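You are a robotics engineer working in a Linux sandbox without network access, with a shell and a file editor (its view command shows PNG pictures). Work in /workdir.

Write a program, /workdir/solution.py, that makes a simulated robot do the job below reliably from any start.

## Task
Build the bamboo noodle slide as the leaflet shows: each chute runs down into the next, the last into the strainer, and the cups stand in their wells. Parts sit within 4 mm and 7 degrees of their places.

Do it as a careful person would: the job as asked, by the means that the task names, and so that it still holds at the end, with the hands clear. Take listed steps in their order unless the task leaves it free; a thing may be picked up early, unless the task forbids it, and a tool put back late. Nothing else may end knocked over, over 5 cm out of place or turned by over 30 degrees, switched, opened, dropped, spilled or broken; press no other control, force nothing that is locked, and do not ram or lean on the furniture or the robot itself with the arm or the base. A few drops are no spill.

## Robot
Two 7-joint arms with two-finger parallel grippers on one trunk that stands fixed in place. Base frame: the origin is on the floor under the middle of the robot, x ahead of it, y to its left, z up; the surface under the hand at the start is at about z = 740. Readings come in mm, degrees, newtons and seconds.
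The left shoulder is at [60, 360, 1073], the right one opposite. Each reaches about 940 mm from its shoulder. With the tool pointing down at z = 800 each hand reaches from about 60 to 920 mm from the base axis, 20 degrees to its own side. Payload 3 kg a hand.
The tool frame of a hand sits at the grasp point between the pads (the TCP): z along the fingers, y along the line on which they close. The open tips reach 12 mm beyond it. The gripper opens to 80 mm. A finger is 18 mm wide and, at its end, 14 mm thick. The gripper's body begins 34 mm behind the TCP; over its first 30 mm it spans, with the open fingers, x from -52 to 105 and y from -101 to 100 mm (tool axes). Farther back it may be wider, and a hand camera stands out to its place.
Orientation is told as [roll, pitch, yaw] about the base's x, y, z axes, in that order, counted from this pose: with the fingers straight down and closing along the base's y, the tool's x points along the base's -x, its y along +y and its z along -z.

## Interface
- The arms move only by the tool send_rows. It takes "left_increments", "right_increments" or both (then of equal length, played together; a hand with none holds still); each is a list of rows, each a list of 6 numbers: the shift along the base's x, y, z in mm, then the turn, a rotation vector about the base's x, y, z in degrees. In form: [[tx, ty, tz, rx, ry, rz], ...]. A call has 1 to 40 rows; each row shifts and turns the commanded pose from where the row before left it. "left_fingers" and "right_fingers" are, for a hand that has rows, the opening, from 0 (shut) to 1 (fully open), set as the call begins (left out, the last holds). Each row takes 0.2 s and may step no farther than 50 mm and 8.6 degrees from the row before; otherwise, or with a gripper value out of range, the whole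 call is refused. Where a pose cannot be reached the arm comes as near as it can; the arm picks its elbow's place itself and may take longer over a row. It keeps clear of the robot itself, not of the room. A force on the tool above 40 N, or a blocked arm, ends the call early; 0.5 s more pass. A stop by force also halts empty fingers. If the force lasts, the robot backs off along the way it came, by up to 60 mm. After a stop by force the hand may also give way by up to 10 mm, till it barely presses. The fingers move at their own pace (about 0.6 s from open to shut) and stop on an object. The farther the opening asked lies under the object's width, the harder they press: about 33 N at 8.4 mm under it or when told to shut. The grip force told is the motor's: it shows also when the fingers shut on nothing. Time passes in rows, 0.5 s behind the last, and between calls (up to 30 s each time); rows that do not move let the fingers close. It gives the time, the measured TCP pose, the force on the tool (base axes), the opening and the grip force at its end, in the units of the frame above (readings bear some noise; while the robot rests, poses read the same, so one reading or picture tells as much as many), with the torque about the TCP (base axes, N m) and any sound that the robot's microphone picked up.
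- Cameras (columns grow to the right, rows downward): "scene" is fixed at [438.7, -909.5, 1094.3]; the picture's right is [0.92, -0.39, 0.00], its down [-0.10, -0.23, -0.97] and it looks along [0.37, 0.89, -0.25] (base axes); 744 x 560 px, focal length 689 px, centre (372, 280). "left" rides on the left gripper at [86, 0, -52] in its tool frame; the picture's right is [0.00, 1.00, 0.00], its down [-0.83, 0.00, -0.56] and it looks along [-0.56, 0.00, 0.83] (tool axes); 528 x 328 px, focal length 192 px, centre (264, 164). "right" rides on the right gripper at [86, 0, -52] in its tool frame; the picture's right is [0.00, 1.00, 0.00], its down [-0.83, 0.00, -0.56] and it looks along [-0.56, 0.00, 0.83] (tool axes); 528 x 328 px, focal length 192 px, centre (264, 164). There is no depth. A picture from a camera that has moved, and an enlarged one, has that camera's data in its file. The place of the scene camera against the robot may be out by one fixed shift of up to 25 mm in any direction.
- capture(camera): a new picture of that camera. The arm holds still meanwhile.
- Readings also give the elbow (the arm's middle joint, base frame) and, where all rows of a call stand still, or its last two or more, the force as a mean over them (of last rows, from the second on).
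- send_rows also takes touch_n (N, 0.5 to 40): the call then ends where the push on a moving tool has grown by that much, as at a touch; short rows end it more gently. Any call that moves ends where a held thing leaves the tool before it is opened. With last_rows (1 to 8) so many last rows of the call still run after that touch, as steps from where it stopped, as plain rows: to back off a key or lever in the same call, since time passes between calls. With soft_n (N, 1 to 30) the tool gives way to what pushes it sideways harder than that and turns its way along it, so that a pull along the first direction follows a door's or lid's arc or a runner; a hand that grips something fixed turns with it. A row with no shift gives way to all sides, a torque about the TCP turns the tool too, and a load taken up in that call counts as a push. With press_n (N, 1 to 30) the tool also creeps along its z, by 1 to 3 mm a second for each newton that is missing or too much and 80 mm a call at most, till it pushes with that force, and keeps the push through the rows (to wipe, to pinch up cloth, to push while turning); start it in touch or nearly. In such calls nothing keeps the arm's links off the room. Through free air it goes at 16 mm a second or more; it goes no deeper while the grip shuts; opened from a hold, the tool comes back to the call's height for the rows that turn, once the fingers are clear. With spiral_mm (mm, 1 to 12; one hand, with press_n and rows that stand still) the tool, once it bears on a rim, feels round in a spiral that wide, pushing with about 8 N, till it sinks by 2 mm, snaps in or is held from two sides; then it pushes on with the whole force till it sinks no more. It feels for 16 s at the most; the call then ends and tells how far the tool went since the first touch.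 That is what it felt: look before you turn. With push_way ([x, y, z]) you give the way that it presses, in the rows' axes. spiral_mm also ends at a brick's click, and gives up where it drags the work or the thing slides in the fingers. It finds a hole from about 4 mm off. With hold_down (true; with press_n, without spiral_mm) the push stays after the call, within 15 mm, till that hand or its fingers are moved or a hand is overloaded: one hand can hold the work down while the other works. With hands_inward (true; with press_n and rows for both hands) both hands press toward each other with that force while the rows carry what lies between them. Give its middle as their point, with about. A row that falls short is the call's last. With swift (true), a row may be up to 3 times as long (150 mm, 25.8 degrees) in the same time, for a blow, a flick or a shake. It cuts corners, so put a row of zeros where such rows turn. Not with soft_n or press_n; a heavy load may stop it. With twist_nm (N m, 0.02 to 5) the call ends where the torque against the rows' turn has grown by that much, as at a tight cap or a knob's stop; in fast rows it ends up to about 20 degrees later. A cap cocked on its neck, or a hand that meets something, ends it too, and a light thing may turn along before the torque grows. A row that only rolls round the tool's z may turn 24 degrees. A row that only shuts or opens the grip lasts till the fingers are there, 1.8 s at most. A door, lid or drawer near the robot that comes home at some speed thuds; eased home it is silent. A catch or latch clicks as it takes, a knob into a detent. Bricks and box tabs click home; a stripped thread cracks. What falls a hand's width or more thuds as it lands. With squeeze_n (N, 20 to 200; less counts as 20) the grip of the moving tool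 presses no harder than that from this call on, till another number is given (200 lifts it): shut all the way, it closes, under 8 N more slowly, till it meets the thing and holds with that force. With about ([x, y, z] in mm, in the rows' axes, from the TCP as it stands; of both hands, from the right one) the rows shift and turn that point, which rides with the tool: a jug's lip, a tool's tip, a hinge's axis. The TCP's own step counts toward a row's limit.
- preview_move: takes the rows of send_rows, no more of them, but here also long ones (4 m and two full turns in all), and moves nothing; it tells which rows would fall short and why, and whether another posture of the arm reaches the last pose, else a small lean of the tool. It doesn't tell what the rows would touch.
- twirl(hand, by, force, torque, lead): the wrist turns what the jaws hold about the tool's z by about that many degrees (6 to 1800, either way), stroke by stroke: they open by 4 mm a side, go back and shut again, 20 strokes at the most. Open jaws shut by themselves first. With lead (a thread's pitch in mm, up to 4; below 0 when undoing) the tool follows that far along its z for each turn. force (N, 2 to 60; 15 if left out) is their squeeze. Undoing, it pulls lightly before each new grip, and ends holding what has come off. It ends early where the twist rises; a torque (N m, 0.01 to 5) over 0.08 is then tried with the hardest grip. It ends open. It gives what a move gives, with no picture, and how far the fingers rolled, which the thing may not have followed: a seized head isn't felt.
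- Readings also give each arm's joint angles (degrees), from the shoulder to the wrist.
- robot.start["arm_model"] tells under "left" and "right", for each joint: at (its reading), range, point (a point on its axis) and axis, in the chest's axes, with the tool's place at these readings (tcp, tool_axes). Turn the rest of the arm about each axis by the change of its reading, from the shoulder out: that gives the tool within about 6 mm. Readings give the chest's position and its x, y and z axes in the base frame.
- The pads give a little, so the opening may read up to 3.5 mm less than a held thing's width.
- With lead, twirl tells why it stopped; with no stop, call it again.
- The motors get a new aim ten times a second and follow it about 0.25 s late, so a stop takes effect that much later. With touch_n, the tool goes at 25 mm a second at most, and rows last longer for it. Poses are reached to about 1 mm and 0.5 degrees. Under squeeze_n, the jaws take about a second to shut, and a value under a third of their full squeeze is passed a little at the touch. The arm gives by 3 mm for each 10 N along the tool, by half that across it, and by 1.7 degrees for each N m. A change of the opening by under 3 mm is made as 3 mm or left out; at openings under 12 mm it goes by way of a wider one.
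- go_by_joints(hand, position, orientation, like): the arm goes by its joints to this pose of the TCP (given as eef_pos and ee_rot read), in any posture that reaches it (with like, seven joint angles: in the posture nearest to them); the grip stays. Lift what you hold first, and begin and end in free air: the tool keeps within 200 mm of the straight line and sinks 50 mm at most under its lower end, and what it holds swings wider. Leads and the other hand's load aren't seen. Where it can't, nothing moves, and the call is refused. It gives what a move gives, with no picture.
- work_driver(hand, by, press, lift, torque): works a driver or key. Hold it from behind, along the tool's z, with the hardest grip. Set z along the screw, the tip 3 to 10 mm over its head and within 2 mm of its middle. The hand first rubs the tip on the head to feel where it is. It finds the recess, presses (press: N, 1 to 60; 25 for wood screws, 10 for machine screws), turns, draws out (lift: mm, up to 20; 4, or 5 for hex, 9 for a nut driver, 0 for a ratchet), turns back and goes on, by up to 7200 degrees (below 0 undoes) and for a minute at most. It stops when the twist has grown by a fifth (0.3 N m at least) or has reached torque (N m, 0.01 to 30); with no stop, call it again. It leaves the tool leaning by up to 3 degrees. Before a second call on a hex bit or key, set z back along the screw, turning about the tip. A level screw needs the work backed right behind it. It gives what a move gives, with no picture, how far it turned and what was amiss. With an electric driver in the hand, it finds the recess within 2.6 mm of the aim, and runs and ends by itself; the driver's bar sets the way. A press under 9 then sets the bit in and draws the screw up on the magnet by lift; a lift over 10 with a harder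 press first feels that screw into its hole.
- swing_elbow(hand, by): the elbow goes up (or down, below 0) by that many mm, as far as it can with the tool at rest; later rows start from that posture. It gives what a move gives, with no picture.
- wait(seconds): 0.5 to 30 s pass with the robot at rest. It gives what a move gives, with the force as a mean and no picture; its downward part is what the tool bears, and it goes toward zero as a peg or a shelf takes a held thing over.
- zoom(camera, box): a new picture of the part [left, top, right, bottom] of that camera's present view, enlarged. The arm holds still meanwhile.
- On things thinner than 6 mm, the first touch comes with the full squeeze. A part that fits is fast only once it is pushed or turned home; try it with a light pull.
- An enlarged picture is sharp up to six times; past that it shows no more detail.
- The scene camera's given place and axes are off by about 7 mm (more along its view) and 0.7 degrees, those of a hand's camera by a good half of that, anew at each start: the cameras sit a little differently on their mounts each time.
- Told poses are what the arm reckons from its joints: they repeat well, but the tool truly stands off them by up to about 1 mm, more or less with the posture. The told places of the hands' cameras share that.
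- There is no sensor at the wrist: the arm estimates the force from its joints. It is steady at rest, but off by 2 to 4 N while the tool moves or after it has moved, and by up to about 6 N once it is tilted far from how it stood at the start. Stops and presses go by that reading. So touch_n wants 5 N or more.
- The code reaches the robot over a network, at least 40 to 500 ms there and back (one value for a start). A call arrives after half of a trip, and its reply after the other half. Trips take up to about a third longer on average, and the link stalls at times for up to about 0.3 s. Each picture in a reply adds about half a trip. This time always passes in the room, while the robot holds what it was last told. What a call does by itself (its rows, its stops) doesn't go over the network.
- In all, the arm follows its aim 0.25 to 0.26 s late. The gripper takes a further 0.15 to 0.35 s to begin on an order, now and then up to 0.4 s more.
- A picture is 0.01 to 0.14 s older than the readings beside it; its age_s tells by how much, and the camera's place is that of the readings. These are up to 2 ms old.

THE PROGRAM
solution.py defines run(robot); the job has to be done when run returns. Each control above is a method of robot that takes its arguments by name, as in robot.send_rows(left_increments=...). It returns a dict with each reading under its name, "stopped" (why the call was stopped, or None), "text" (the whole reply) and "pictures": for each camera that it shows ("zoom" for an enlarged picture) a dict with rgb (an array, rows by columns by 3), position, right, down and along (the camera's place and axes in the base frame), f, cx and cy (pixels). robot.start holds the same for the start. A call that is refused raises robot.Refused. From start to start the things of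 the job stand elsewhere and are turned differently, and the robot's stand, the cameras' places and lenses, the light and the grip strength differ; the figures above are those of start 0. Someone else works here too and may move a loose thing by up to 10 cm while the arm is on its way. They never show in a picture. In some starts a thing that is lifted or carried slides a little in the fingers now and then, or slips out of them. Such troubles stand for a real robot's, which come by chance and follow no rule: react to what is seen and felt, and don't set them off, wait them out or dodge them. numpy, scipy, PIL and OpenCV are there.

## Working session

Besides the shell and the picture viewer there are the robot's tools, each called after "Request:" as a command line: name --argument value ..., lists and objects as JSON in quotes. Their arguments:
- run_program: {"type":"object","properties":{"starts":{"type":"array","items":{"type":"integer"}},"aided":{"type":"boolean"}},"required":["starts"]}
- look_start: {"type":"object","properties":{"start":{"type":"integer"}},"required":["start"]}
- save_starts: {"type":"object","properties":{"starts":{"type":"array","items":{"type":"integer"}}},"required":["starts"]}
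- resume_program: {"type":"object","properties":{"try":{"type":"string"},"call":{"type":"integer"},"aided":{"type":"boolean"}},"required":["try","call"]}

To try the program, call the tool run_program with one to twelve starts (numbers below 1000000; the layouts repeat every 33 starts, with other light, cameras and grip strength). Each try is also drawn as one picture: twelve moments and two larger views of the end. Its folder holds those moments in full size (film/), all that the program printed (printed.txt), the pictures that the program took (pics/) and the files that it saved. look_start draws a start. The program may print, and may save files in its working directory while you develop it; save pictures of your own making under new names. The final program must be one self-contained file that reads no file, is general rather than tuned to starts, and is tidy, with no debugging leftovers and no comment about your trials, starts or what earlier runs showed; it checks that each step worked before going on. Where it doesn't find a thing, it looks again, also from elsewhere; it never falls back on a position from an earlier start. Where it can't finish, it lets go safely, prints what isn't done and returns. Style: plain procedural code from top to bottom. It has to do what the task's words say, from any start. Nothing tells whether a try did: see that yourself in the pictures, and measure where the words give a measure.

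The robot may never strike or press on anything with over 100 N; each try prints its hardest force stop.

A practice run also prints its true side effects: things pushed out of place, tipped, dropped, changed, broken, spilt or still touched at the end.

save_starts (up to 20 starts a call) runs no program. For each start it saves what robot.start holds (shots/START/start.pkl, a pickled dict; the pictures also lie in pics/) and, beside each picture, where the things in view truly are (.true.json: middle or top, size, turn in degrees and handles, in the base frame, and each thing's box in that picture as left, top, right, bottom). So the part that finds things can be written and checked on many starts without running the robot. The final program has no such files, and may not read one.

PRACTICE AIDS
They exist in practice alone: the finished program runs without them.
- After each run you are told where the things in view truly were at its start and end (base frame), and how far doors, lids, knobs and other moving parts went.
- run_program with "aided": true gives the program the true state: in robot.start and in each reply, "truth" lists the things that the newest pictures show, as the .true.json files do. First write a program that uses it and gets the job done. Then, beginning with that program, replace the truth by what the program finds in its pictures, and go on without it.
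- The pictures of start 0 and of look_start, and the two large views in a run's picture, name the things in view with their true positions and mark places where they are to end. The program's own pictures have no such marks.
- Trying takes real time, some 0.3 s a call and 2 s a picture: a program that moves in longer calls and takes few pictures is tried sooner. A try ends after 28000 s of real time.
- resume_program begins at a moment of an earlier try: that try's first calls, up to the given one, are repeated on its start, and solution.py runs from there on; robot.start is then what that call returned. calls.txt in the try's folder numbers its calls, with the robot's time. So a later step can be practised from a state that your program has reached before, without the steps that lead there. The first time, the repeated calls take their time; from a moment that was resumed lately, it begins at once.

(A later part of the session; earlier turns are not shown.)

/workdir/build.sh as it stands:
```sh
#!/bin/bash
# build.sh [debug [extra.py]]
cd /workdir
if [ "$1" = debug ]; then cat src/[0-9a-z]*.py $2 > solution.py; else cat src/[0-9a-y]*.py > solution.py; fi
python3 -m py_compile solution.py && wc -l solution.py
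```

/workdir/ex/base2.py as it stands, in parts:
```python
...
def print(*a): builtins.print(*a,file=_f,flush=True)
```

```bash
cd /workdir; for s in 66 69 72 73 75 76 77 83; do echo == $s; ./py story.py 018_start$s | sed 's/ w[0-9]* c[0-9]* ([^;]*)>([^)]*)/*/g'; done
```

```text
== 66
55 l tub; 115 l strainer; 153 l cup 1; 185 l cup 2; 218 l cup 3; 246 l post 1*; 294 r post 1; 335 l post 2*; 377 r post 2; 417 l post 3; 449 l post 4; 482 l post 5; 520 r chute 1; 556 r chute 2; 588 r chute 3; 625 r chute*; 686 l chute 4; 724 l spout; 762 inspect;   770  END real 1010 cpu 84
== 69
49 l tub; 104 l strainer; 136 l cup 1; 165 l cup 2; 193 l cup 3; 218 l post 1; 250 l post 2; 286 l post 3; 315 l post 4; 349 l post 5; 388 r chute 1 approach!; 394 r chute 1; 423 r chute 2; 449 r chute 3; 480 r chute 4; 518 l spout; 550 inspect;   558  END real 821 cpu 68
== 72
57 l tub; 117 l strainer approach!; 129 l strainer; 163 l cup 1; 198 l cup 2; 231 l cup 3; 262 l post 1*; 312 r post 1; 357 l post 2*; 401 r post 2; 443 l post 3; 477 l post 4; 520 l post 5; 565 r chute 1; 597 r chute 2; 632 r chute 3; 671 r chute*; 721 l chute 4; 758 l spout; 798 inspect;   806  END real 1087 cpu 84
== 73
50 l tub; 109 l strainer; 144 l cup 1; 174 l cup 2; 204 l cup 3; 232 l post 1*; 274 r post 1 SLIP take! search ex; 326 r post 1; 374 l post 2*; 413 r post 2; 447 l post 3; 481 l post 4; 514 l post 5; 548 r chute 1; 578 r chute 2; 610 r chute 3; 643 r chute 4; 686 l spout; 720 inspect;   728  END real 1039 cpu 91
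== 75
48 l tub; 103 l strainer; 135 l cup 1; 163 l cup 2; 190 l cup 3; 215 l post 1; 244 l post 2; 276 l post 3; 313 l post 4; 338 l post 5; 380 r chute 1; 405 r chute 2; 432 r chute 3; 461 r chute*; 489 r chute 4; 535 l spout; 567 inspect;   571  END real 830 cpu 68
== 76
52 l tub; 110 l strainer; 146 l cup 1; 176 l cup 2; 207 l cup 3; 234 l post 1*; 279 r post 1; 319 l post 2*; 359 r post 2; 398 l post 3; 429 l post 4; 463 l post 5; 504 r chute 1; 533 r chute 2; 564 r chute 3; 598 r chute*; 648 l chute 4; 691 l spout; 730 inspect;   737  END real 998 cpu 84
== 77
54 l tub; 114 l strainer; 151 l cup 1; 182 l cup 2; 213 l cup 3; 243 l post 3*; 280 l post 1*; 330 r post 1; 374 l post 2*; 416 r post 2; 447 r post 3; 488 l post 4; 520 l post 5; 560 r chute 1; 588 r chute 2; 619 r chute 3; 652 r chute*; 701 l chute 4; 736 l spout; 774 inspect;   782  END real 1079 cpu 91
== 83
50 l tub; 107 l strainer; 144 l cup 1; 173 l cup 2; 202 l cup 3 approach!; 208 l cup 3; 237 l post 1* take!; 258 l post 1*; 304 r post 1; 341 l post 5*; 375 l post 2*; 415 r post 2; 455 l post 3*; 489 r post 3; 530 l post 4; 562 l post 5; 600 r chute 1; 628 r chute 2; 658 r chute 3; 692 r chute*; 741 l chute 4; 773 l spout; 812 inspect;   817  END real 1108 cpu 103
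```

```bash
cd /workdir && awk '$1>=236 && $1<=275' runs/018_start83/out.txt | cut -c1-220 | grep -v identified | head -24; grep -h "NOTE\|NO ROUTE\|SOUND" runs/018_start*/out.txt | cut -c1-150 | sort -k2 | head -30
```

```text
  237   look030 #138 left [741.  140.2 834.6   0.   12.  -63.2] [192, 680] o 63.5 q [ 74. -13.  64. -37.]
  237   check_seat cup 3 True [ 0.6  0.4 -0.3  0.2  0.1  0. ] (0.78, 220)
  237  cpu next_move 11
  237  carry_out <left post 1 w33 lean12 hd240 step=None cost6.1 at (738.2,254.8,740.6|y-21.2 l0.0) goal (620.0,-35.0,739.9|y-3.0 l0.0)>
  255     look031 #142 left [ 731.1  249.6  989.6    0.1   12.1 -141.3] [192, 1152] o 44.4 q [ 100.  -20.   50. -118.]
  255     fit_loose <post 1 (738.1,255.1,740.8|y-16.9 l0.1)>
  258     look032 #145 left [ 732.4  249.   814.5    0.    11.8 -137.1] [192, 787] o 44.4 q [ 100.  -28.   35. -106.]
  258     fit_loose <post 1 (738.1,255.0,740.9|y-16.8 l0.1)>
  258   take FAILED
  258  carry_out <left post 1 w33 lean23 hd60 step=None cost4.7 at (738.1,255.0,740.9|y-16.8 l0.1) goal (620.0,0.0,739.9|y-3.0 l0.0)>
  270     look033 #148 left [726.3 242.7 989.5   0.1 -23.9  43.1] [192, 1079] o 44.4 q [107. -20.  41.  71.]
  270     fit_loose <post 1 (738.5,254.6,741.2|y-16.8 l0.1)>
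  273     look034 #151 left [726.9 242.4 812.1   0.1 -23.9  43.1] [192, 624] o 44.4 q [106. -19.  23.  77.]
  273     fit_loose <post 1 (738.7,254.9,740.5|y-16.6 l0.2)>
  275       #153 no touch None [739.4, 254.3, 769.6] F [-1.0, -0.8, 2.4] o 44.4
  289     NOTE tight route 2.5
  297    NOTE tight route 2.5
  684   NOTE go_by_joints [-30.7, 15.4, 10.9, 99.1, 23.0, 71.5, -108.7]
  378   NOTE go_by_joints [-30.7, 15.4, 11.2, 99.0, 22.7, 71.8, -107.9]
```

```bash
cd /workdir && ./build.sh && (python3 -m pyflakes solution.py 2>&1 | head; awk 'length>120{n++} length>125{m++} END{print n,m}' solution.py; awk 'length>120{print FILENAME":"FNR": "length": "$0}' src/[0-9a-y]*.py | cut -c1-190)
python3 - <<'E'
import re,ast
s=open('/workdir/solution.py').read(); t=ast.parse(s)
names=[n.name for n in t.body if isinstance(n,ast.FunctionDef)]+[x.id for n in t.body if isinstance(n,ast.Assign) for g in n.targets for x in ast.walk(g) if isinstance(x,ast.Name)]
print([n for n in names if len(re.findall(r'\b%s\b'%n,s))<2], [n for n in set(names) if names.count(n)>1])
for f in ast.walk(t):
    if isinstance(f,ast.FunctionDef):
        st={x.id for x in ast.walk(f) if isinstance(x,ast.Name) and isinstance(x.ctx,ast.Store)}|{a.arg for a in f.args.args}; ld={x.id for x in ast.walk(f) if isinstance(x,ast.Name) and isinstance(x.ctx,ast.Load)}
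        if st-ld-{'_'}: print(f.name,'unused',st-ld-{'_'})
        sh=(st|{g.name for g in ast.walk(f) if isinstance(g,ast.FunctionDef) and g is not f})&set(names)
        if sh: print(f.name,'shadows',sh)
E
```

```text
1944 solution.py
python3.13: No module named pyflakes
22 5
src/b_models.py:97: 122:                  [barrel(21, 0, 22.5, 11.7, 2), barrel(22.5, 11.7, 25.7, 36.9, 6, BLUE), barrel(25.7, 36.9, 27, 47.4, 2)],
src/b_models.py:104: 122:     return model([circle(49.2, 43.9, 48, BRIGHT, -1), circle(45.5, 43.9, 48, BRIGHT, 1), circle(45.1, 0, 40, WARM, 0, 1)],
src/b_models.py:138: 121:     return model([circle(26, 66.2, 40, BRIGHT, -1), circle(22.3, 66.2, 40, BRIGHT, 1), circle(26, 21.7, 32, GREEN, 0, 1),
src/b_models.py:192: 121:     return [[dict(tool=upright(0, 0, 0, heading) @ spot @ tool, heading=heading, width=width, opening=opening, cost=cost)
src/b_models.py:203: 126:             grips[kind] += grip_family(frame((0, 0, height - PEG - 12 - short / 2)), pitch, 33.4, 45, low_camera, short=short)
src/b_models.py:205: 121:         grips["cup"] += grip_family(frame((0, 0, 38 - 1.5 * short)), pitch, 51.8 - short / 2, 64, short / 4, short=short)
src/c_vision.py:181: 121:         view["clues"] = dict(colours=cv2.dilate((255 * np.dstack([colours, strange])).astype(np.uint8), np.ones((3, 3))),
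src/c_vision.py:306: 123:     poses[:, :3, 3] = chance.choice(places, count) - (axes[picks] @ chance.choice(shape["skin"], count)[..., None])[..., 0]
src/d_plan.py:108: 127:     return max(0, stretch - 675) / 25 + max(0, stretch - 705) / 2 + max(0, 15 - bend) / 25 + max(0, abs(twist - 45) - 125) / 40
src/d_plan.py:139: 123:             least = min(least, corners[:, 2].min() - world["table"], (np.abs(local) - (190, 98.5, BOARD_TOP)).max(1).min())
src/d_plan.py:187: 123:     """A shift that lifts a part from this pose past whatever is over it, or None. From its seat it must go straight up."""
src/d_plan.py:194: 125:         distances = np.min([(inside @ body["planes"][:, :3].T + body["planes"][:, 3]).max(2) for body in shape["solids"]], 0)
src/d_plan.py:300: 122:         return min(np.linalg.norm(middle_of(other)[:2] - place) for place in places) - 2 * MODELS[other["kind"]]["radius"]
src/d_plan.py:304: 126:         return sweep_move(thing, points)["cost"] if to_sweep else sum(hardship(thing["kind"], pose, points) for pose in poses)
src/d_plan.py:335: 122:         tool = tool_of(np.r_[middle[:2], world["table"] + BOARD_TOP + 17, 0, lean, heading + spin]) @ frame((along, 0, 0))
src/d_plan.py:406: 127:                 move = move_aside(thing, takes_of(thing), free_spots(thing), lambda spot: hardship(thing["kind"], spot, ahead))
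src/e_act.py:337: 124:     for kind in sorted({thing["kind"] for thing in missing() if fallen or thing["moves"] + thing["tries"] < 2} - {"board"}):
src/e_act.py:398: 122:     """Looks at a place closely from three sides and identifies what is there. Distant views make up for missing sides."""
src/e_act.py:507: 123:     path = is_free and strain(hand, tool, 718) < np.inf and carrying_path(move, shifted(tool, lift), inverse(grip["tool"]))
src/e_act.py:543: 128:         guesses.append(polish(thing["kind"], expected, tool, sliding, views[:1], world["table"], (6, 5, 3, 2, 1.5, 1), 1500)[0])
src/e_act.py:559: 123:     groups = [([thing], tool, PINCHED if move["grip"]["width"] < 10 else CLASPED)] + ([assembly()] if move["step"] else [])
src/e_act.py:616: 122:     path = is_holding(hand) and carrying_path(dict(move, goal=origin), world["aims"][hand], inverse(move["grip"]["tool"]))
['run'] ['STEPS']
sketches shadows {'way_out'}
```

```bash
cd /workdir && ls && cat build.sh ed.py && awk 'length>120 {print FILENAME": "FNR": "length}' src/[0-9a-y]*.py && wc -l src/*.py
```

```text
__pycache__
brief.py
build.sh
cases.pkl
cases.py
ed.py
ex
geo_x.npy
geofit.py
keep
lay.py
lib.py
lk.py
montage.py
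pics
pmodels.py
py
runs
shots
showlog.py
solution.py
src
start0
story.py
t1.py
t10.py
t11.py
t12.py
t13.py
t14.py
t15.py
t16.py
t17.py
t18.py
t19.py
t2.py
t20.py
t3.py
t4.py
t5.py
t6.py
t7.py
t8.py
t9.py
tri.py
tries.py
#!/bin/bash
# build.sh [debug [extra.py]]
cd /workdir
if [ "$1" = debug ]; then cat src/[0-9a-z]*.py $2 > solution.py; else cat src/[0-9a-y]*.py > solution.py; fi
python3 -m py_compile solution.py && wc -l solution.py
def sub(path, old, new):
    s=open(path).read(); assert s.count(old)==1,(path,old,s.count(old)); open(path,'w').write(s.replace(old,new))
def between(path, a, b, new):
    s=open(path).read(); assert s.count(a)==1,(a,s.count(a)); i=s.index(a); j=s.index(b,i+1) if b else len(s); open(path,'w').write(s[:i]+new+s[j:])
P='/workdir/src/d_plan.py'; E='/workdir/src/e_act.py'; M='/workdir/src/b_models.py'; V='/workdir/src/c_vision.py'; Z='/workdir/src/z_debug.py'; G='/workdir/src/a_geom.py'
src/b_models.py: 97: 122
src/b_models.py: 104: 122
src/b_models.py: 138: 121
src/b_models.py: 192: 121
src/b_models.py: 203: 126
src/b_models.py: 205: 121
src/c_vision.py: 181: 121
src/c_vision.py: 306: 123
src/d_plan.py: 108: 127
src/d_plan.py: 139: 123
src/d_plan.py: 187: 123
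src/d_plan.py: 194: 125
src/d_plan.py: 300: 122
src/d_plan.py: 304: 126
src/d_plan.py: 335: 122
src/d_plan.py: 406: 127
src/e_act.py: 337: 124
src/e_act.py: 398: 122
src/e_act.py: 507: 123
src/e_act.py: 543: 128
src/e_act.py: 559: 123
src/e_act.py: 616: 122
    12 src/0_head.py
   126 src/a_geom.py
   235 src/b_models.py
   313 src/c_vision.py
   537 src/d_plan.py
   721 src/e_act.py
    93 src/z_debug.py
  2037 total
```

```bash
cd /workdir && cat src/0_head.py src/a_geom.py src/b_models.py
```

```text
"""Builds the bamboo noodle slide with two arms and their hand cameras.

The parts are found by fitting their edges to the pictures. Each one is taken with a grip that is
planned against reach and collisions, measured again in the fingers above its place, lowered by
touch and checked. Lengths are in mm, angles in degrees, poses are 4 x 4 matrices in the base frame.
"""
import cv2
import numpy as np
from scipy.spatial import ConvexHull
from scipy.spatial.distance import cdist
from scipy.spatial.transform import Rotation

ANY, BRIGHT, DARK, GREEN, RED, BLUE, WARM, STRANGE = range(8)
TINTS = np.array([[0, 0, 0], [0.33, 0.33, 0.33], [-0.33, -0.33, -0.33], [-0.3, 1, -0.7],
                  [1, -0.5, -0.5], [-0.7, -0.3, 1], [1, 0, -1]], np.float32)


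# ---------------------------------------------------------------- poses and shapes

def turn(vector):
    """Rotation matrix of a rotation vector in degrees."""
    return Rotation.from_rotvec(np.radians(np.asarray(vector, float))).as_matrix()


def turn_of(matrix):
    return np.degrees(Rotation.from_matrix(matrix[:3, :3]).as_rotvec())


def frame(place=(0, 0, 0), axes=None):
    pose = np.eye(4)
    pose[:3, 3] = place
    if axes is not None:
        pose[:3, :3] = axes
    return pose


def upright(x, y, z, yaw=0.0):
    return frame((x, y, z), turn((0, 0, yaw)))


def inverse(pose):
    return frame(-pose[:3, :3].T @ pose[:3, 3], pose[:3, :3].T)


def carry(pose, points):
    return np.asarray(points, float) @ pose[:3, :3].T + pose[:3, 3]


def shifted(pose, shift):
    return frame(pose[:3, 3] + shift, pose[:3, :3])


def nudged(pose, step):
    """The pose shifted by step[:3] and turned about its own origin by step[3:]."""
    return frame(pose[:3, 3] + step[:3], turn(step[3:]) @ pose[:3, :3])


def difference(pose, origin):
    return np.r_[pose[:3, 3] - origin[:3, 3], turn_of(pose[:3, :3] @ origin[:3, :3].T)]


def yaw_of(pose):
    return np.degrees(np.arctan2(pose[1, 0], pose[0, 0]))


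def lean_of(pose):
    return np.degrees(np.arccos(np.clip(pose[2, 2], -1, 1)))


def unit(vectors):
    vectors = np.asarray(vectors, float)
    return vectors / np.maximum(np.linalg.norm(vectors, axis=-1, keepdims=True), 1e-9)


def ring(radius, z, count=24, first=0.0, last=360.0):
    angles = np.radians(np.linspace(first, last, count, endpoint=last - first < 360))
    return np.c_[radius * np.cos(angles), radius * np.sin(angles), np.full(count, float(z))]


def rectangle(half_x, half_y, z):
    return np.array([[half_x, half_y, z], [-half_x, half_y, z], [-half_x, -half_y, z], [half_x, -half_y, z]], float)


def block(xs, ys, zs):
    return np.array([[x, y, z] for x in xs for y in ys for z in zs], float)


def solid(*corners):
    """A convex body, kept as its corners and its bounding planes."""
    corners = np.vstack(corners)
    hull = ConvexHull(corners)
    planes = hull.equations[np.unique(hull.equations.round(3), axis=0, return_index=True)[1]]
    corners = corners[hull.vertices]
    middle = (corners.min(0) + corners.max(0)) / 2
    return dict(corners=corners, planes=planes, middle=middle, radius=np.linalg.norm(corners - middle, axis=1).max())


def line(a, b, count, tint=ANY, toward=(0, 0, 0), margin=0.08):
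    """Edge samples: rows of point, direction, a way into the face beside it, and that face's tint."""
    a, b = np.asarray(a, float), np.asarray(b, float)
    share = np.linspace(margin, 1 - margin, count)[:, None]
    return np.c_[a + share * (b - a), np.tile(np.r_[unit(b - a), toward, tint], (count, 1))]


def outline(corners, count, tint=ANY, margin=0.2):
    return np.vstack([line(a, b, count, tint, unit(corners.mean(0) - (a + b) / 2), margin)
                      for a, b in zip(corners, np.roll(corners, -1, 0))])


def circle(radius, z, count, tint=ANY, outward=0.0, upward=0.0, first=0.0, last=360.0):
    points = ring(radius, z, count, first, last)
    along = unit(np.cross((0, 0, 1), points))
    return np.c_[points, along, outward * np.cross(along, (0, 0, 1)) + (0, 0, upward), np.full(count, tint)]


def placed(pose, edges):
    axes = pose[:3, :3].T
    return np.c_[carry(pose, edges[:, :3]), edges[:, 3:6] @ axes, edges[:, 6:9] @ axes, edges[:, 9]]


def barrel(r0, z0, r1, z1, count, tint=ANY, pose=None, half=False):
    """A round wall, whose outline depends on where it is seen from."""
    return dict(r0=r0, z0=z0, r1=r1, z1=z1, count=count, tint=tint, half=half,
                pose=np.eye(4) if pose is None else pose)


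def barrel_edges(wall, eye):
    eye = carry(inverse(wall["pose"]), eye)
    radius = wall["r0"] + (wall["r1"] - wall["r0"]) * (eye[2] - wall["z0"]) / (wall["z1"] - wall["z0"])
    ratio = radius / max(np.hypot(eye[0], eye[1]), 1e-6)
    edges, seen = [], []
    for side in (1, -1):
        angle = np.arctan2(eye[1], eye[0]) + side * np.arccos(np.clip(ratio, -1, 1))
        c, s = np.cos(angle), np.sin(angle)
        edges.append(line((wall["r0"] * c, wall["r0"] * s, wall["z0"]), (wall["r1"] * c, wall["r1"] * s, wall["z1"]),
                          wall["count"], wall["tint"], (-c, -s, 0)))
        seen += [abs(ratio) < 0.95 and not (wall["half"] and c < 0.12)] * wall["count"]
    return placed(wall["pose"], np.vstack(edges)), np.array(seen)


# ---------------------------------------------------------------- the kit

PEG = 16.0
POSTS = {"post %d" % (k + 1): 58.0 + 43.0 * k for k in range(5)}
BOARD_TOP = 22.0
WELL_FLOOR = 14.0
PEG_PLACES = [(99.0, -56.4), (144.0, 15.6), (67.0, 63.7), (-53.0, 63.7), (-153.0, 63.7)]
TUB_WELL = (4.0, -42.3)
CUP_WELLS = [(-83.0, -60.3), (-118.0, -0.3), (-152.0, -60.3)]
TROUGH = frame((0, 0, 41.4), turn((0, 97, 0)))
PIPE = frame((0, 0, 36.2), turn((0, 100.4, 0)))


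def shell(r0, z0, r1, z1, first=0.0, last=360.0):
    """Points about 6 mm apart on a round wall."""
    steps = int(np.hypot(r1 - r0, z1 - z0) / 6) + 2
    return np.vstack([ring(r, z, int(r * np.radians(last - first) / 6) + 3, first, last)
                      for r, z in zip(np.linspace(r0, r1, steps), np.linspace(z0, z1, steps))])


def drum(r0, z0, r1, z1):
    return np.vstack([ring(r0, z0, 20), ring(r1, z1, 20)])


def spots(points, tint):
    return np.c_[points, np.full(len(points), tint)]


def peg_shape(z):
    foot, shoulder, top = rectangle(7.5, 7.5, z), rectangle(7.5, 7.5, z + 13), rectangle(5.5, 5.5, z + PEG)
    edges = [outline(foot, 3), outline(shoulder, 3), outline(top, 3, BRIGHT)]
    edges += [line(a, b, 3, margin=0.2) for a, b in zip(foot, shoulder)]
    return np.vstack(edges), np.vstack([foot, shoulder, top])


def resting(skin, middle, down):
    """The pose of a part that rests at the origin with this direction of its own pointing down."""
    axes = turn((0, 180, 0))
    if down[:2] != (0, 0):
        axes = turn(unit(np.cross(down, (0, 0, -1))) * np.degrees(np.arccos(-unit(down)[2])))
    return frame(np.r_[-(axes @ middle)[:2], -(skin @ axes[2]).min()], axes)


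def spread_in(corners, count):
    """Points far apart from each other, a little inside a convex body."""
    points = [corners[0]]
    while len(points) < count:
        points.append(corners[np.linalg.norm(corners[:, None] - points, axis=2).min(1).argmax()])
    return points + 3.5 * unit(corners.mean(0) - points)


def model(edges, walls, bodies, skin, colours, symmetry, downs=()):
    """What is known of a part: its edges, round walls, convex bodies, surface points, coloured spots when
    it stands, the turn that leaves it the same, and the ways it can lie."""
    edges, skin = np.vstack(edges), np.vstack(skin)
    middle = (skin.min(0) + skin.max(0)) / 2
    tinted = edges[edges[:, 9] != ANY]
    marks = [np.c_[tinted, np.zeros(len(tinted))][::max(1, len(tinted) // 40)]]
    for wall, side in ((wall, side) for wall in walls for side in (1, -1) if wall["tint"] != ANY):
        axis = line((0, 0, wall["z0"]), (0, 0, wall["z1"]), wall["count"] // 2, wall["tint"])
        marks.append(np.c_[placed(wall["pose"], axis), side * np.linspace(wall["r0"], wall["r1"], len(axis))])
    bulk = spots(np.vstack([spread_in(body, 30 // len(bodies)) for body in bodies]), STRANGE)
    return dict(edges=edges, walls=walls, solids=[solid(body) for body in bodies], skin=skin, marks=np.vstack(marks),
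                spots=np.vstack(colours), bulk=bulk, symmetry=symmetry,
                middle=middle, radius=np.linalg.norm(skin - middle, axis=1).max(),
                rests=[resting(skin, middle, down) for down in downs])


def board_model():
    top, bottom = rectangle(190, 98.5, BOARD_TOP), rectangle(190, 98.5, 0)
    peg_edges, peg_body = peg_shape(BOARD_TOP)
    pegs = [frame((u, v, 0)) for u, v in PEG_PLACES]
    edges = [outline(top, 24, WARM, 0.03), placed(frame((*TUB_WELL, 0)), circle(47.2, BOARD_TOP, 48, BRIGHT, 1))]
    edges += [placed(frame((u, v, 0)), circle(23.5, BOARD_TOP, 24, BRIGHT, 1)) for u, v in CUP_WELLS]
    edges += [placed(peg, peg_edges) for peg in pegs]
    peg_bodies = [carry(peg, peg_body) for peg in pegs]
    return model(edges, [], [np.vstack([top, bottom])] + peg_bodies,
                 [outline(top, 40, margin=0)[:, :3], bottom] + peg_bodies,
                 [spots(block((-165, -80, 0, 80, 165), (-75, 30, 80), [BOARD_TOP]), WARM)], 360)


def post_model(height):
    z = height - PEG
    peg_edges, peg_body = peg_shape(z)
    return model([peg_edges, circle(16.8, 0, 32, GREEN, 0, 1), circle(15.4, z, 32, BRIGHT, -1)],
                 [barrel(16.8, 0, 16.8, z, 16, GREEN)], [drum(16.8, 0, 16.8, z), peg_body],
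                 [shell(17, 0, 17, z), peg_body],
                 [spots(block([0], [0], np.linspace(4, max(z - 40, 6), 5)), GREEN),
                  spots(block([0], [0], (z, z + 8, z + 14)), BRIGHT)], 90, [(1, 0, 0)])


def cup_model():
    return model([circle(27, 47.4, 40, BRIGHT, -1), circle(24.35, 47.4, 40, BRIGHT, 1), circle(21, 0, 24),
                  circle(22.5, 11.7, 24, BLUE, 0, 1), circle(25.7, 36.9, 24, BLUE, 0, -1)],
                 [barrel(21, 0, 22.5, 11.7, 2), barrel(22.5, 11.7, 25.7, 36.9, 6, BLUE), barrel(25.7, 36.9, 27, 47.4, 2)],
                 [drum(21, 0, 27, 47.4)], [shell(21, 0, 27, 47.8)],
                 [spots(ring(25.7, 47.4, 8), BRIGHT), spots(ring(33, 47.4, 6), DARK)], 0,
                 [(1, 0, -0.126), (1, 0, 0), (0, 0, 1)])


def tub_model():
    return model([circle(49.2, 43.9, 48, BRIGHT, -1), circle(45.5, 43.9, 48, BRIGHT, 1), circle(45.1, 0, 40, WARM, 0, 1)],
                 [barrel(45.1, 0, 49.2, 43.9, 8, WARM)], [drum(45.1, 0, 49.2, 43.9)], [shell(45.1, 0, 49.2, 43.9)],
                 [spots(ring(47.3, 43.9, 10), BRIGHT), spots(ring(56, 43.9, 6), DARK)], 0)


def strainer_model():
    return model([circle(49.5, 34.7, 48, RED, -1), circle(38.9, 34.7, 48, BRIGHT, 1), circle(33.5, 0, 32, RED, 0, 1)],
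                 [barrel(33.5, 0, 39.9, 32.7, 8, RED), barrel(8, 39, 8, 48, 4)],
                 [drum(33.5, 0, 39.9, 32.7), drum(49.5, 32.7, 49.5, 34.7), drum(8, 38, 8, 50)],
                 [shell(33.5, 0, 39.9, 32.7), shell(40, 34.7, 49.5, 34.7), shell(8, 38, 8, 50)],
                 [spots(ring(44, 34.7, 10), RED)], 0)


def chute_model():
    outer, inner, back, front, wall = 22.1, 18.2, -69.75, 70.4, 4.1
    edges = [line((0, -outer, back), (0, outer, back), 8, BRIGHT, (0, 0, 1)),
             line((0, -inner, back + wall), (0, inner, back + wall), 8, BRIGHT, (0, 0, -1)),
             circle(outer, back, 12, WARM, -1, 0, -80, 80), circle(outer, front, 12, ANY, 0, 0, -80, 80),
             circle(inner, front, 12, BRIGHT, 0, -1, -80, 80)]
    for side in (1, -1):
        edges += [line((0, side * outer, back), (0, side * outer, front), 16, BRIGHT, (0, -side, 0), 0.04),
                  line((0, side * inner, back + wall), (0, side * inner, front), 16, BRIGHT, (0, side, 0), 0.04)]
    trough = np.vstack([ring(outer, back, 11, -90, 90), ring(outer, front, 11, -90, 90)])
    return model([placed(TROUGH, np.vstack(edges)), circle(16.8, 0, 24, GREEN, 0, 1)],
                 [barrel(outer, back, outer, front, 14, GREEN, TROUGH, True), barrel(16.8, 0, 16.8, 20, 5, GREEN)],
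                 [carry(TROUGH, trough), drum(16.8, 0, 16.8, 22)],
                 [carry(TROUGH, shell(outer, back, outer, front, -90, 90)), shell(16.8, 0, 16.8, 20),
                  carry(TROUGH, block([0], (-12, 0, 12), [back]))],
                 [spots(carry(TROUGH, block([0], (-17, 17), (-60, -20, 20, 60))), BRIGHT),
                  spots(carry(TROUGH, block([0], (-29, 29), (-50, 0, 50))), DARK)], 360,
                 [(0, 1, 0), (0, -1, 0), (-0.015, 1, -0.126), (-0.015, -1, -0.126), (0.122, 0, 0.993)])


def spout_model():
    return model([circle(26, 66.2, 40, BRIGHT, -1), circle(22.3, 66.2, 40, BRIGHT, 1), circle(26, 21.7, 32, GREEN, 0, 1),
                  circle(16.8, 0, 24, GREEN, 0, 1), placed(PIPE, circle(6.2, 54, 12, BRIGHT, 0, -1))]
                 + [placed(PIPE, line((0, y, 30), (0, y, 54), 8, BRIGHT, (0, -y, 0))) for y in (-6.2, 6.2)],
                 [barrel(26, 21.7, 26, 66.2, 8, GREEN), barrel(16.8, 0, 16.8, 21.7, 4, GREEN),
                  barrel(6.2, 28, 6.2, 54, 8, BRIGHT, PIPE)],
                 [drum(26, 21.7, 26, 66.2), drum(16.8, 0, 16.8, 21.7), carry(PIPE, drum(5.8, 20, 5.8, 54))],
                 [shell(26, 21.7, 26, 66.2), shell(16.8, 0, 16.8, 21.7), carry(PIPE, shell(6.2, 26, 6.2, 54))],
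                 [spots(ring(24.2, 66.2, 6), BRIGHT), spots(carry(PIPE, block([0], [0], (40, 48))), BRIGHT),
                  spots(block([0], [0], (5, 20)), GREEN)], 360,
                 [(0.37, 0.93, 0), (0.37, -0.93, 0), (0, 0, 1)])


def leaflet_model():
    card = frame(axes=turn((0, 30, 0)))
    corners = carry(card, [(0, 210, 0), (0, 210, 297), (0, -210, 297), (0, -210, 0)])
    return model([outline(corners, 16, BRIGHT, 0.04)], [], [np.vstack([corners, block([170], (-200, 200), [0])])],
                 [carry(card, block([0], np.linspace(-210, 210, 22), np.linspace(0, 297, 16)))],
                 [spots(carry(card, block([0], (-200, 0, 100, 200), (8, 110, 200))), BRIGHT),
                  spots(carry(card, block([0], (-190, -100), (20, 80))), WARM),
                  spots(block([-14], (-180, -60, 60, 180), [0]), DARK)], 360)


MODELS = dict(board=board_model(), leaflet=leaflet_model(), cup=cup_model(), tub=tub_model(), strainer=strainer_model(),
              chute=chute_model(), spout=spout_model(), **{name: post_model(POSTS[name]) for name in POSTS})


# ---------------------------------------------------------------- the hand

HANDS = ("left", "right")
SIDE = dict(left=1, right=-1)
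DOWN = np.diag([-1.0, 1.0, -1.0])
PALM = solid(block((-20, 20), (-97, 97), [-34]), block((-24, 24), (-101, 101), [-44]),
             block((-32, 32), (-103, 103), (-100, -150)))
HAND = [PALM, solid(block((-53, -20), (-20, 20), (-44, -86))),
        solid(block((68, 106), (-17, 17), (-42, -82)), block([28], (-8, 8), (-85, -108))),
        solid(ring(50, -105, 10), ring(52, -295, 10))]
FINGERS = {}


def fingers_at(opening):
    """The two fingers in the tool frame, each as a tip and a shank."""
    half = round(opening) / 2
    if half not in FINGERS:
        tip = block((-9, 9), (half, half + 14), (-7, 12))
        shank = np.vstack([block((-9, 9), (half + 7, half + 15), [2]),
                           block((-10.5, 10.5), (half + 10, half + 27), (-22, -34))])
        FINGERS[half] = [solid(body * (1, side, 1)) for body in (tip, shank) for side in (1, -1)]
    return FINGERS[half]


def grip_family(spot, pitch, width, opening, cost, headings=range(0, 360, 15), flips=(0,), short=0):
    """One way to hold a part, at each heading round its axis: the tool's pose in the part's frame."""
    hand = [frame(axes=turn((0, pitch, 0)) @ turn((0, 0, flip)) @ DOWN) @ frame((0, 0, -short)) for flip in flips]
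    cost += min(abs(pitch) / 40, 1.3) ** 2
    return [[dict(tool=upright(0, 0, 0, heading) @ spot @ tool, heading=heading, width=width, opening=opening, cost=cost)
             for heading in headings] for tool in hand]


def all_grips():
    """Grips from above for parts that stand, then grips from the side and from below for fallen ones."""
    grips = {kind: [] for kind in MODELS}
    for pitch in (0, 12, -12, 24, -24, 34, -34, 44, -44, 52, -52):
        short = 4 * (abs(pitch) > 40)
        for kind, height in POSTS.items():
            low_camera = max(0, -pitch - 12) / 40
            grips[kind] += grip_family(frame((0, 0, height - PEG - 12 - short / 2)), pitch, 33.4, 45, low_camera, short=short)
        grips["spout"] += grip_family(frame((0, 0, 54 - short / 2)), pitch, 51.8, 64, 0, short=short)
        grips["cup"] += grip_family(frame((0, 0, 38 - 1.5 * short)), pitch, 51.8 - short / 2, 64, short / 4, short=short)
        grips["chute"] += grip_family(frame((0, 67.3, 48.7), turn((7, 0, 0))), pitch, 4.1, 16, 3.5, [90], (0, 180))
        if abs(pitch) < 50:
            for roll in (0, 11, -11):
                across = frame((0, 0, 36.5), turn((roll, 0, 0)))
                grips["chute"] += grip_family(across, pitch, 43.2, 56, abs(roll) / 10, [0], (0, 180))
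            for side, roll in ((1, 20), (-1, 20), (1, 28), (-1, 28)):
                wall = TROUGH @ frame(axes=turn((0, -90, 0)) @ turn((-side * roll, 0, 0))) @ frame((0, side * 20.15, 7))
                grips["chute"] += grip_family(wall, pitch - 7, 4.6, 16, 1.5, [0], (0, 180))
        if abs(pitch) < 40:
            wall = frame((0, 46.4, 34), turn((-5.4, 0, 0)))
            grips["tub"] += grip_family(wall, pitch, 4.2, 18, 0, np.arange(0, 360, 22.5), (0, 180))
            grips["strainer"] += grip_family(frame((0, 0, 44)), pitch, 15, 28, 0)
    for kind, pitch in ((kind, pitch) for kind in ("post 1", "post 2") for pitch in (-38, 60)):
        grips[kind] += grip_family(frame((0, 0, POSTS[kind] - PEG - 7)), pitch, 33.4, 45, 4, short=7)
    for pitch in (sign * angle for angle in (66, 90, 112, 128, 138) for sign in (1, -1)):
        for kind, height in POSTS.items():
            for z in {min(20, height / 3), (height - PEG) / 2, max(height - 40, height / 3)}:
                grips[kind] += grip_family(frame((0, 0, z)), pitch, 33.4, 45, abs(z / height - 0.45), (0, 180), short=3)
        grips["cup"] += grip_family(frame((0, 0, 20)), pitch, 47.5, 62, 0, range(0, 360, 30), short=3)
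        grips["spout"] += grip_family(frame((0, 0, 8)), pitch, 33.4, 45, 0, short=2)
        grips["spout"] += grip_family(frame((0, 0, 46)), pitch, 51.8, 63, 0, short=7)
    for pitch in (146, -120, 180):
        grips["cup"] += grip_family(frame((0, 0, 12)), pitch, 47, 60, 0, range(0, 360, 30), short=5)
    for pitch in (78, 90, 102, 120, 132, 144, 160, 180):
        grips["chute"] += grip_family(frame((0, 0, 2.5)), pitch, 33.4, 45, 0, range(0, 360, 18), (0, 180),
                                      short=4 + 2 * (pitch > 110))
    return grips


GRIPS = all_grips()
```

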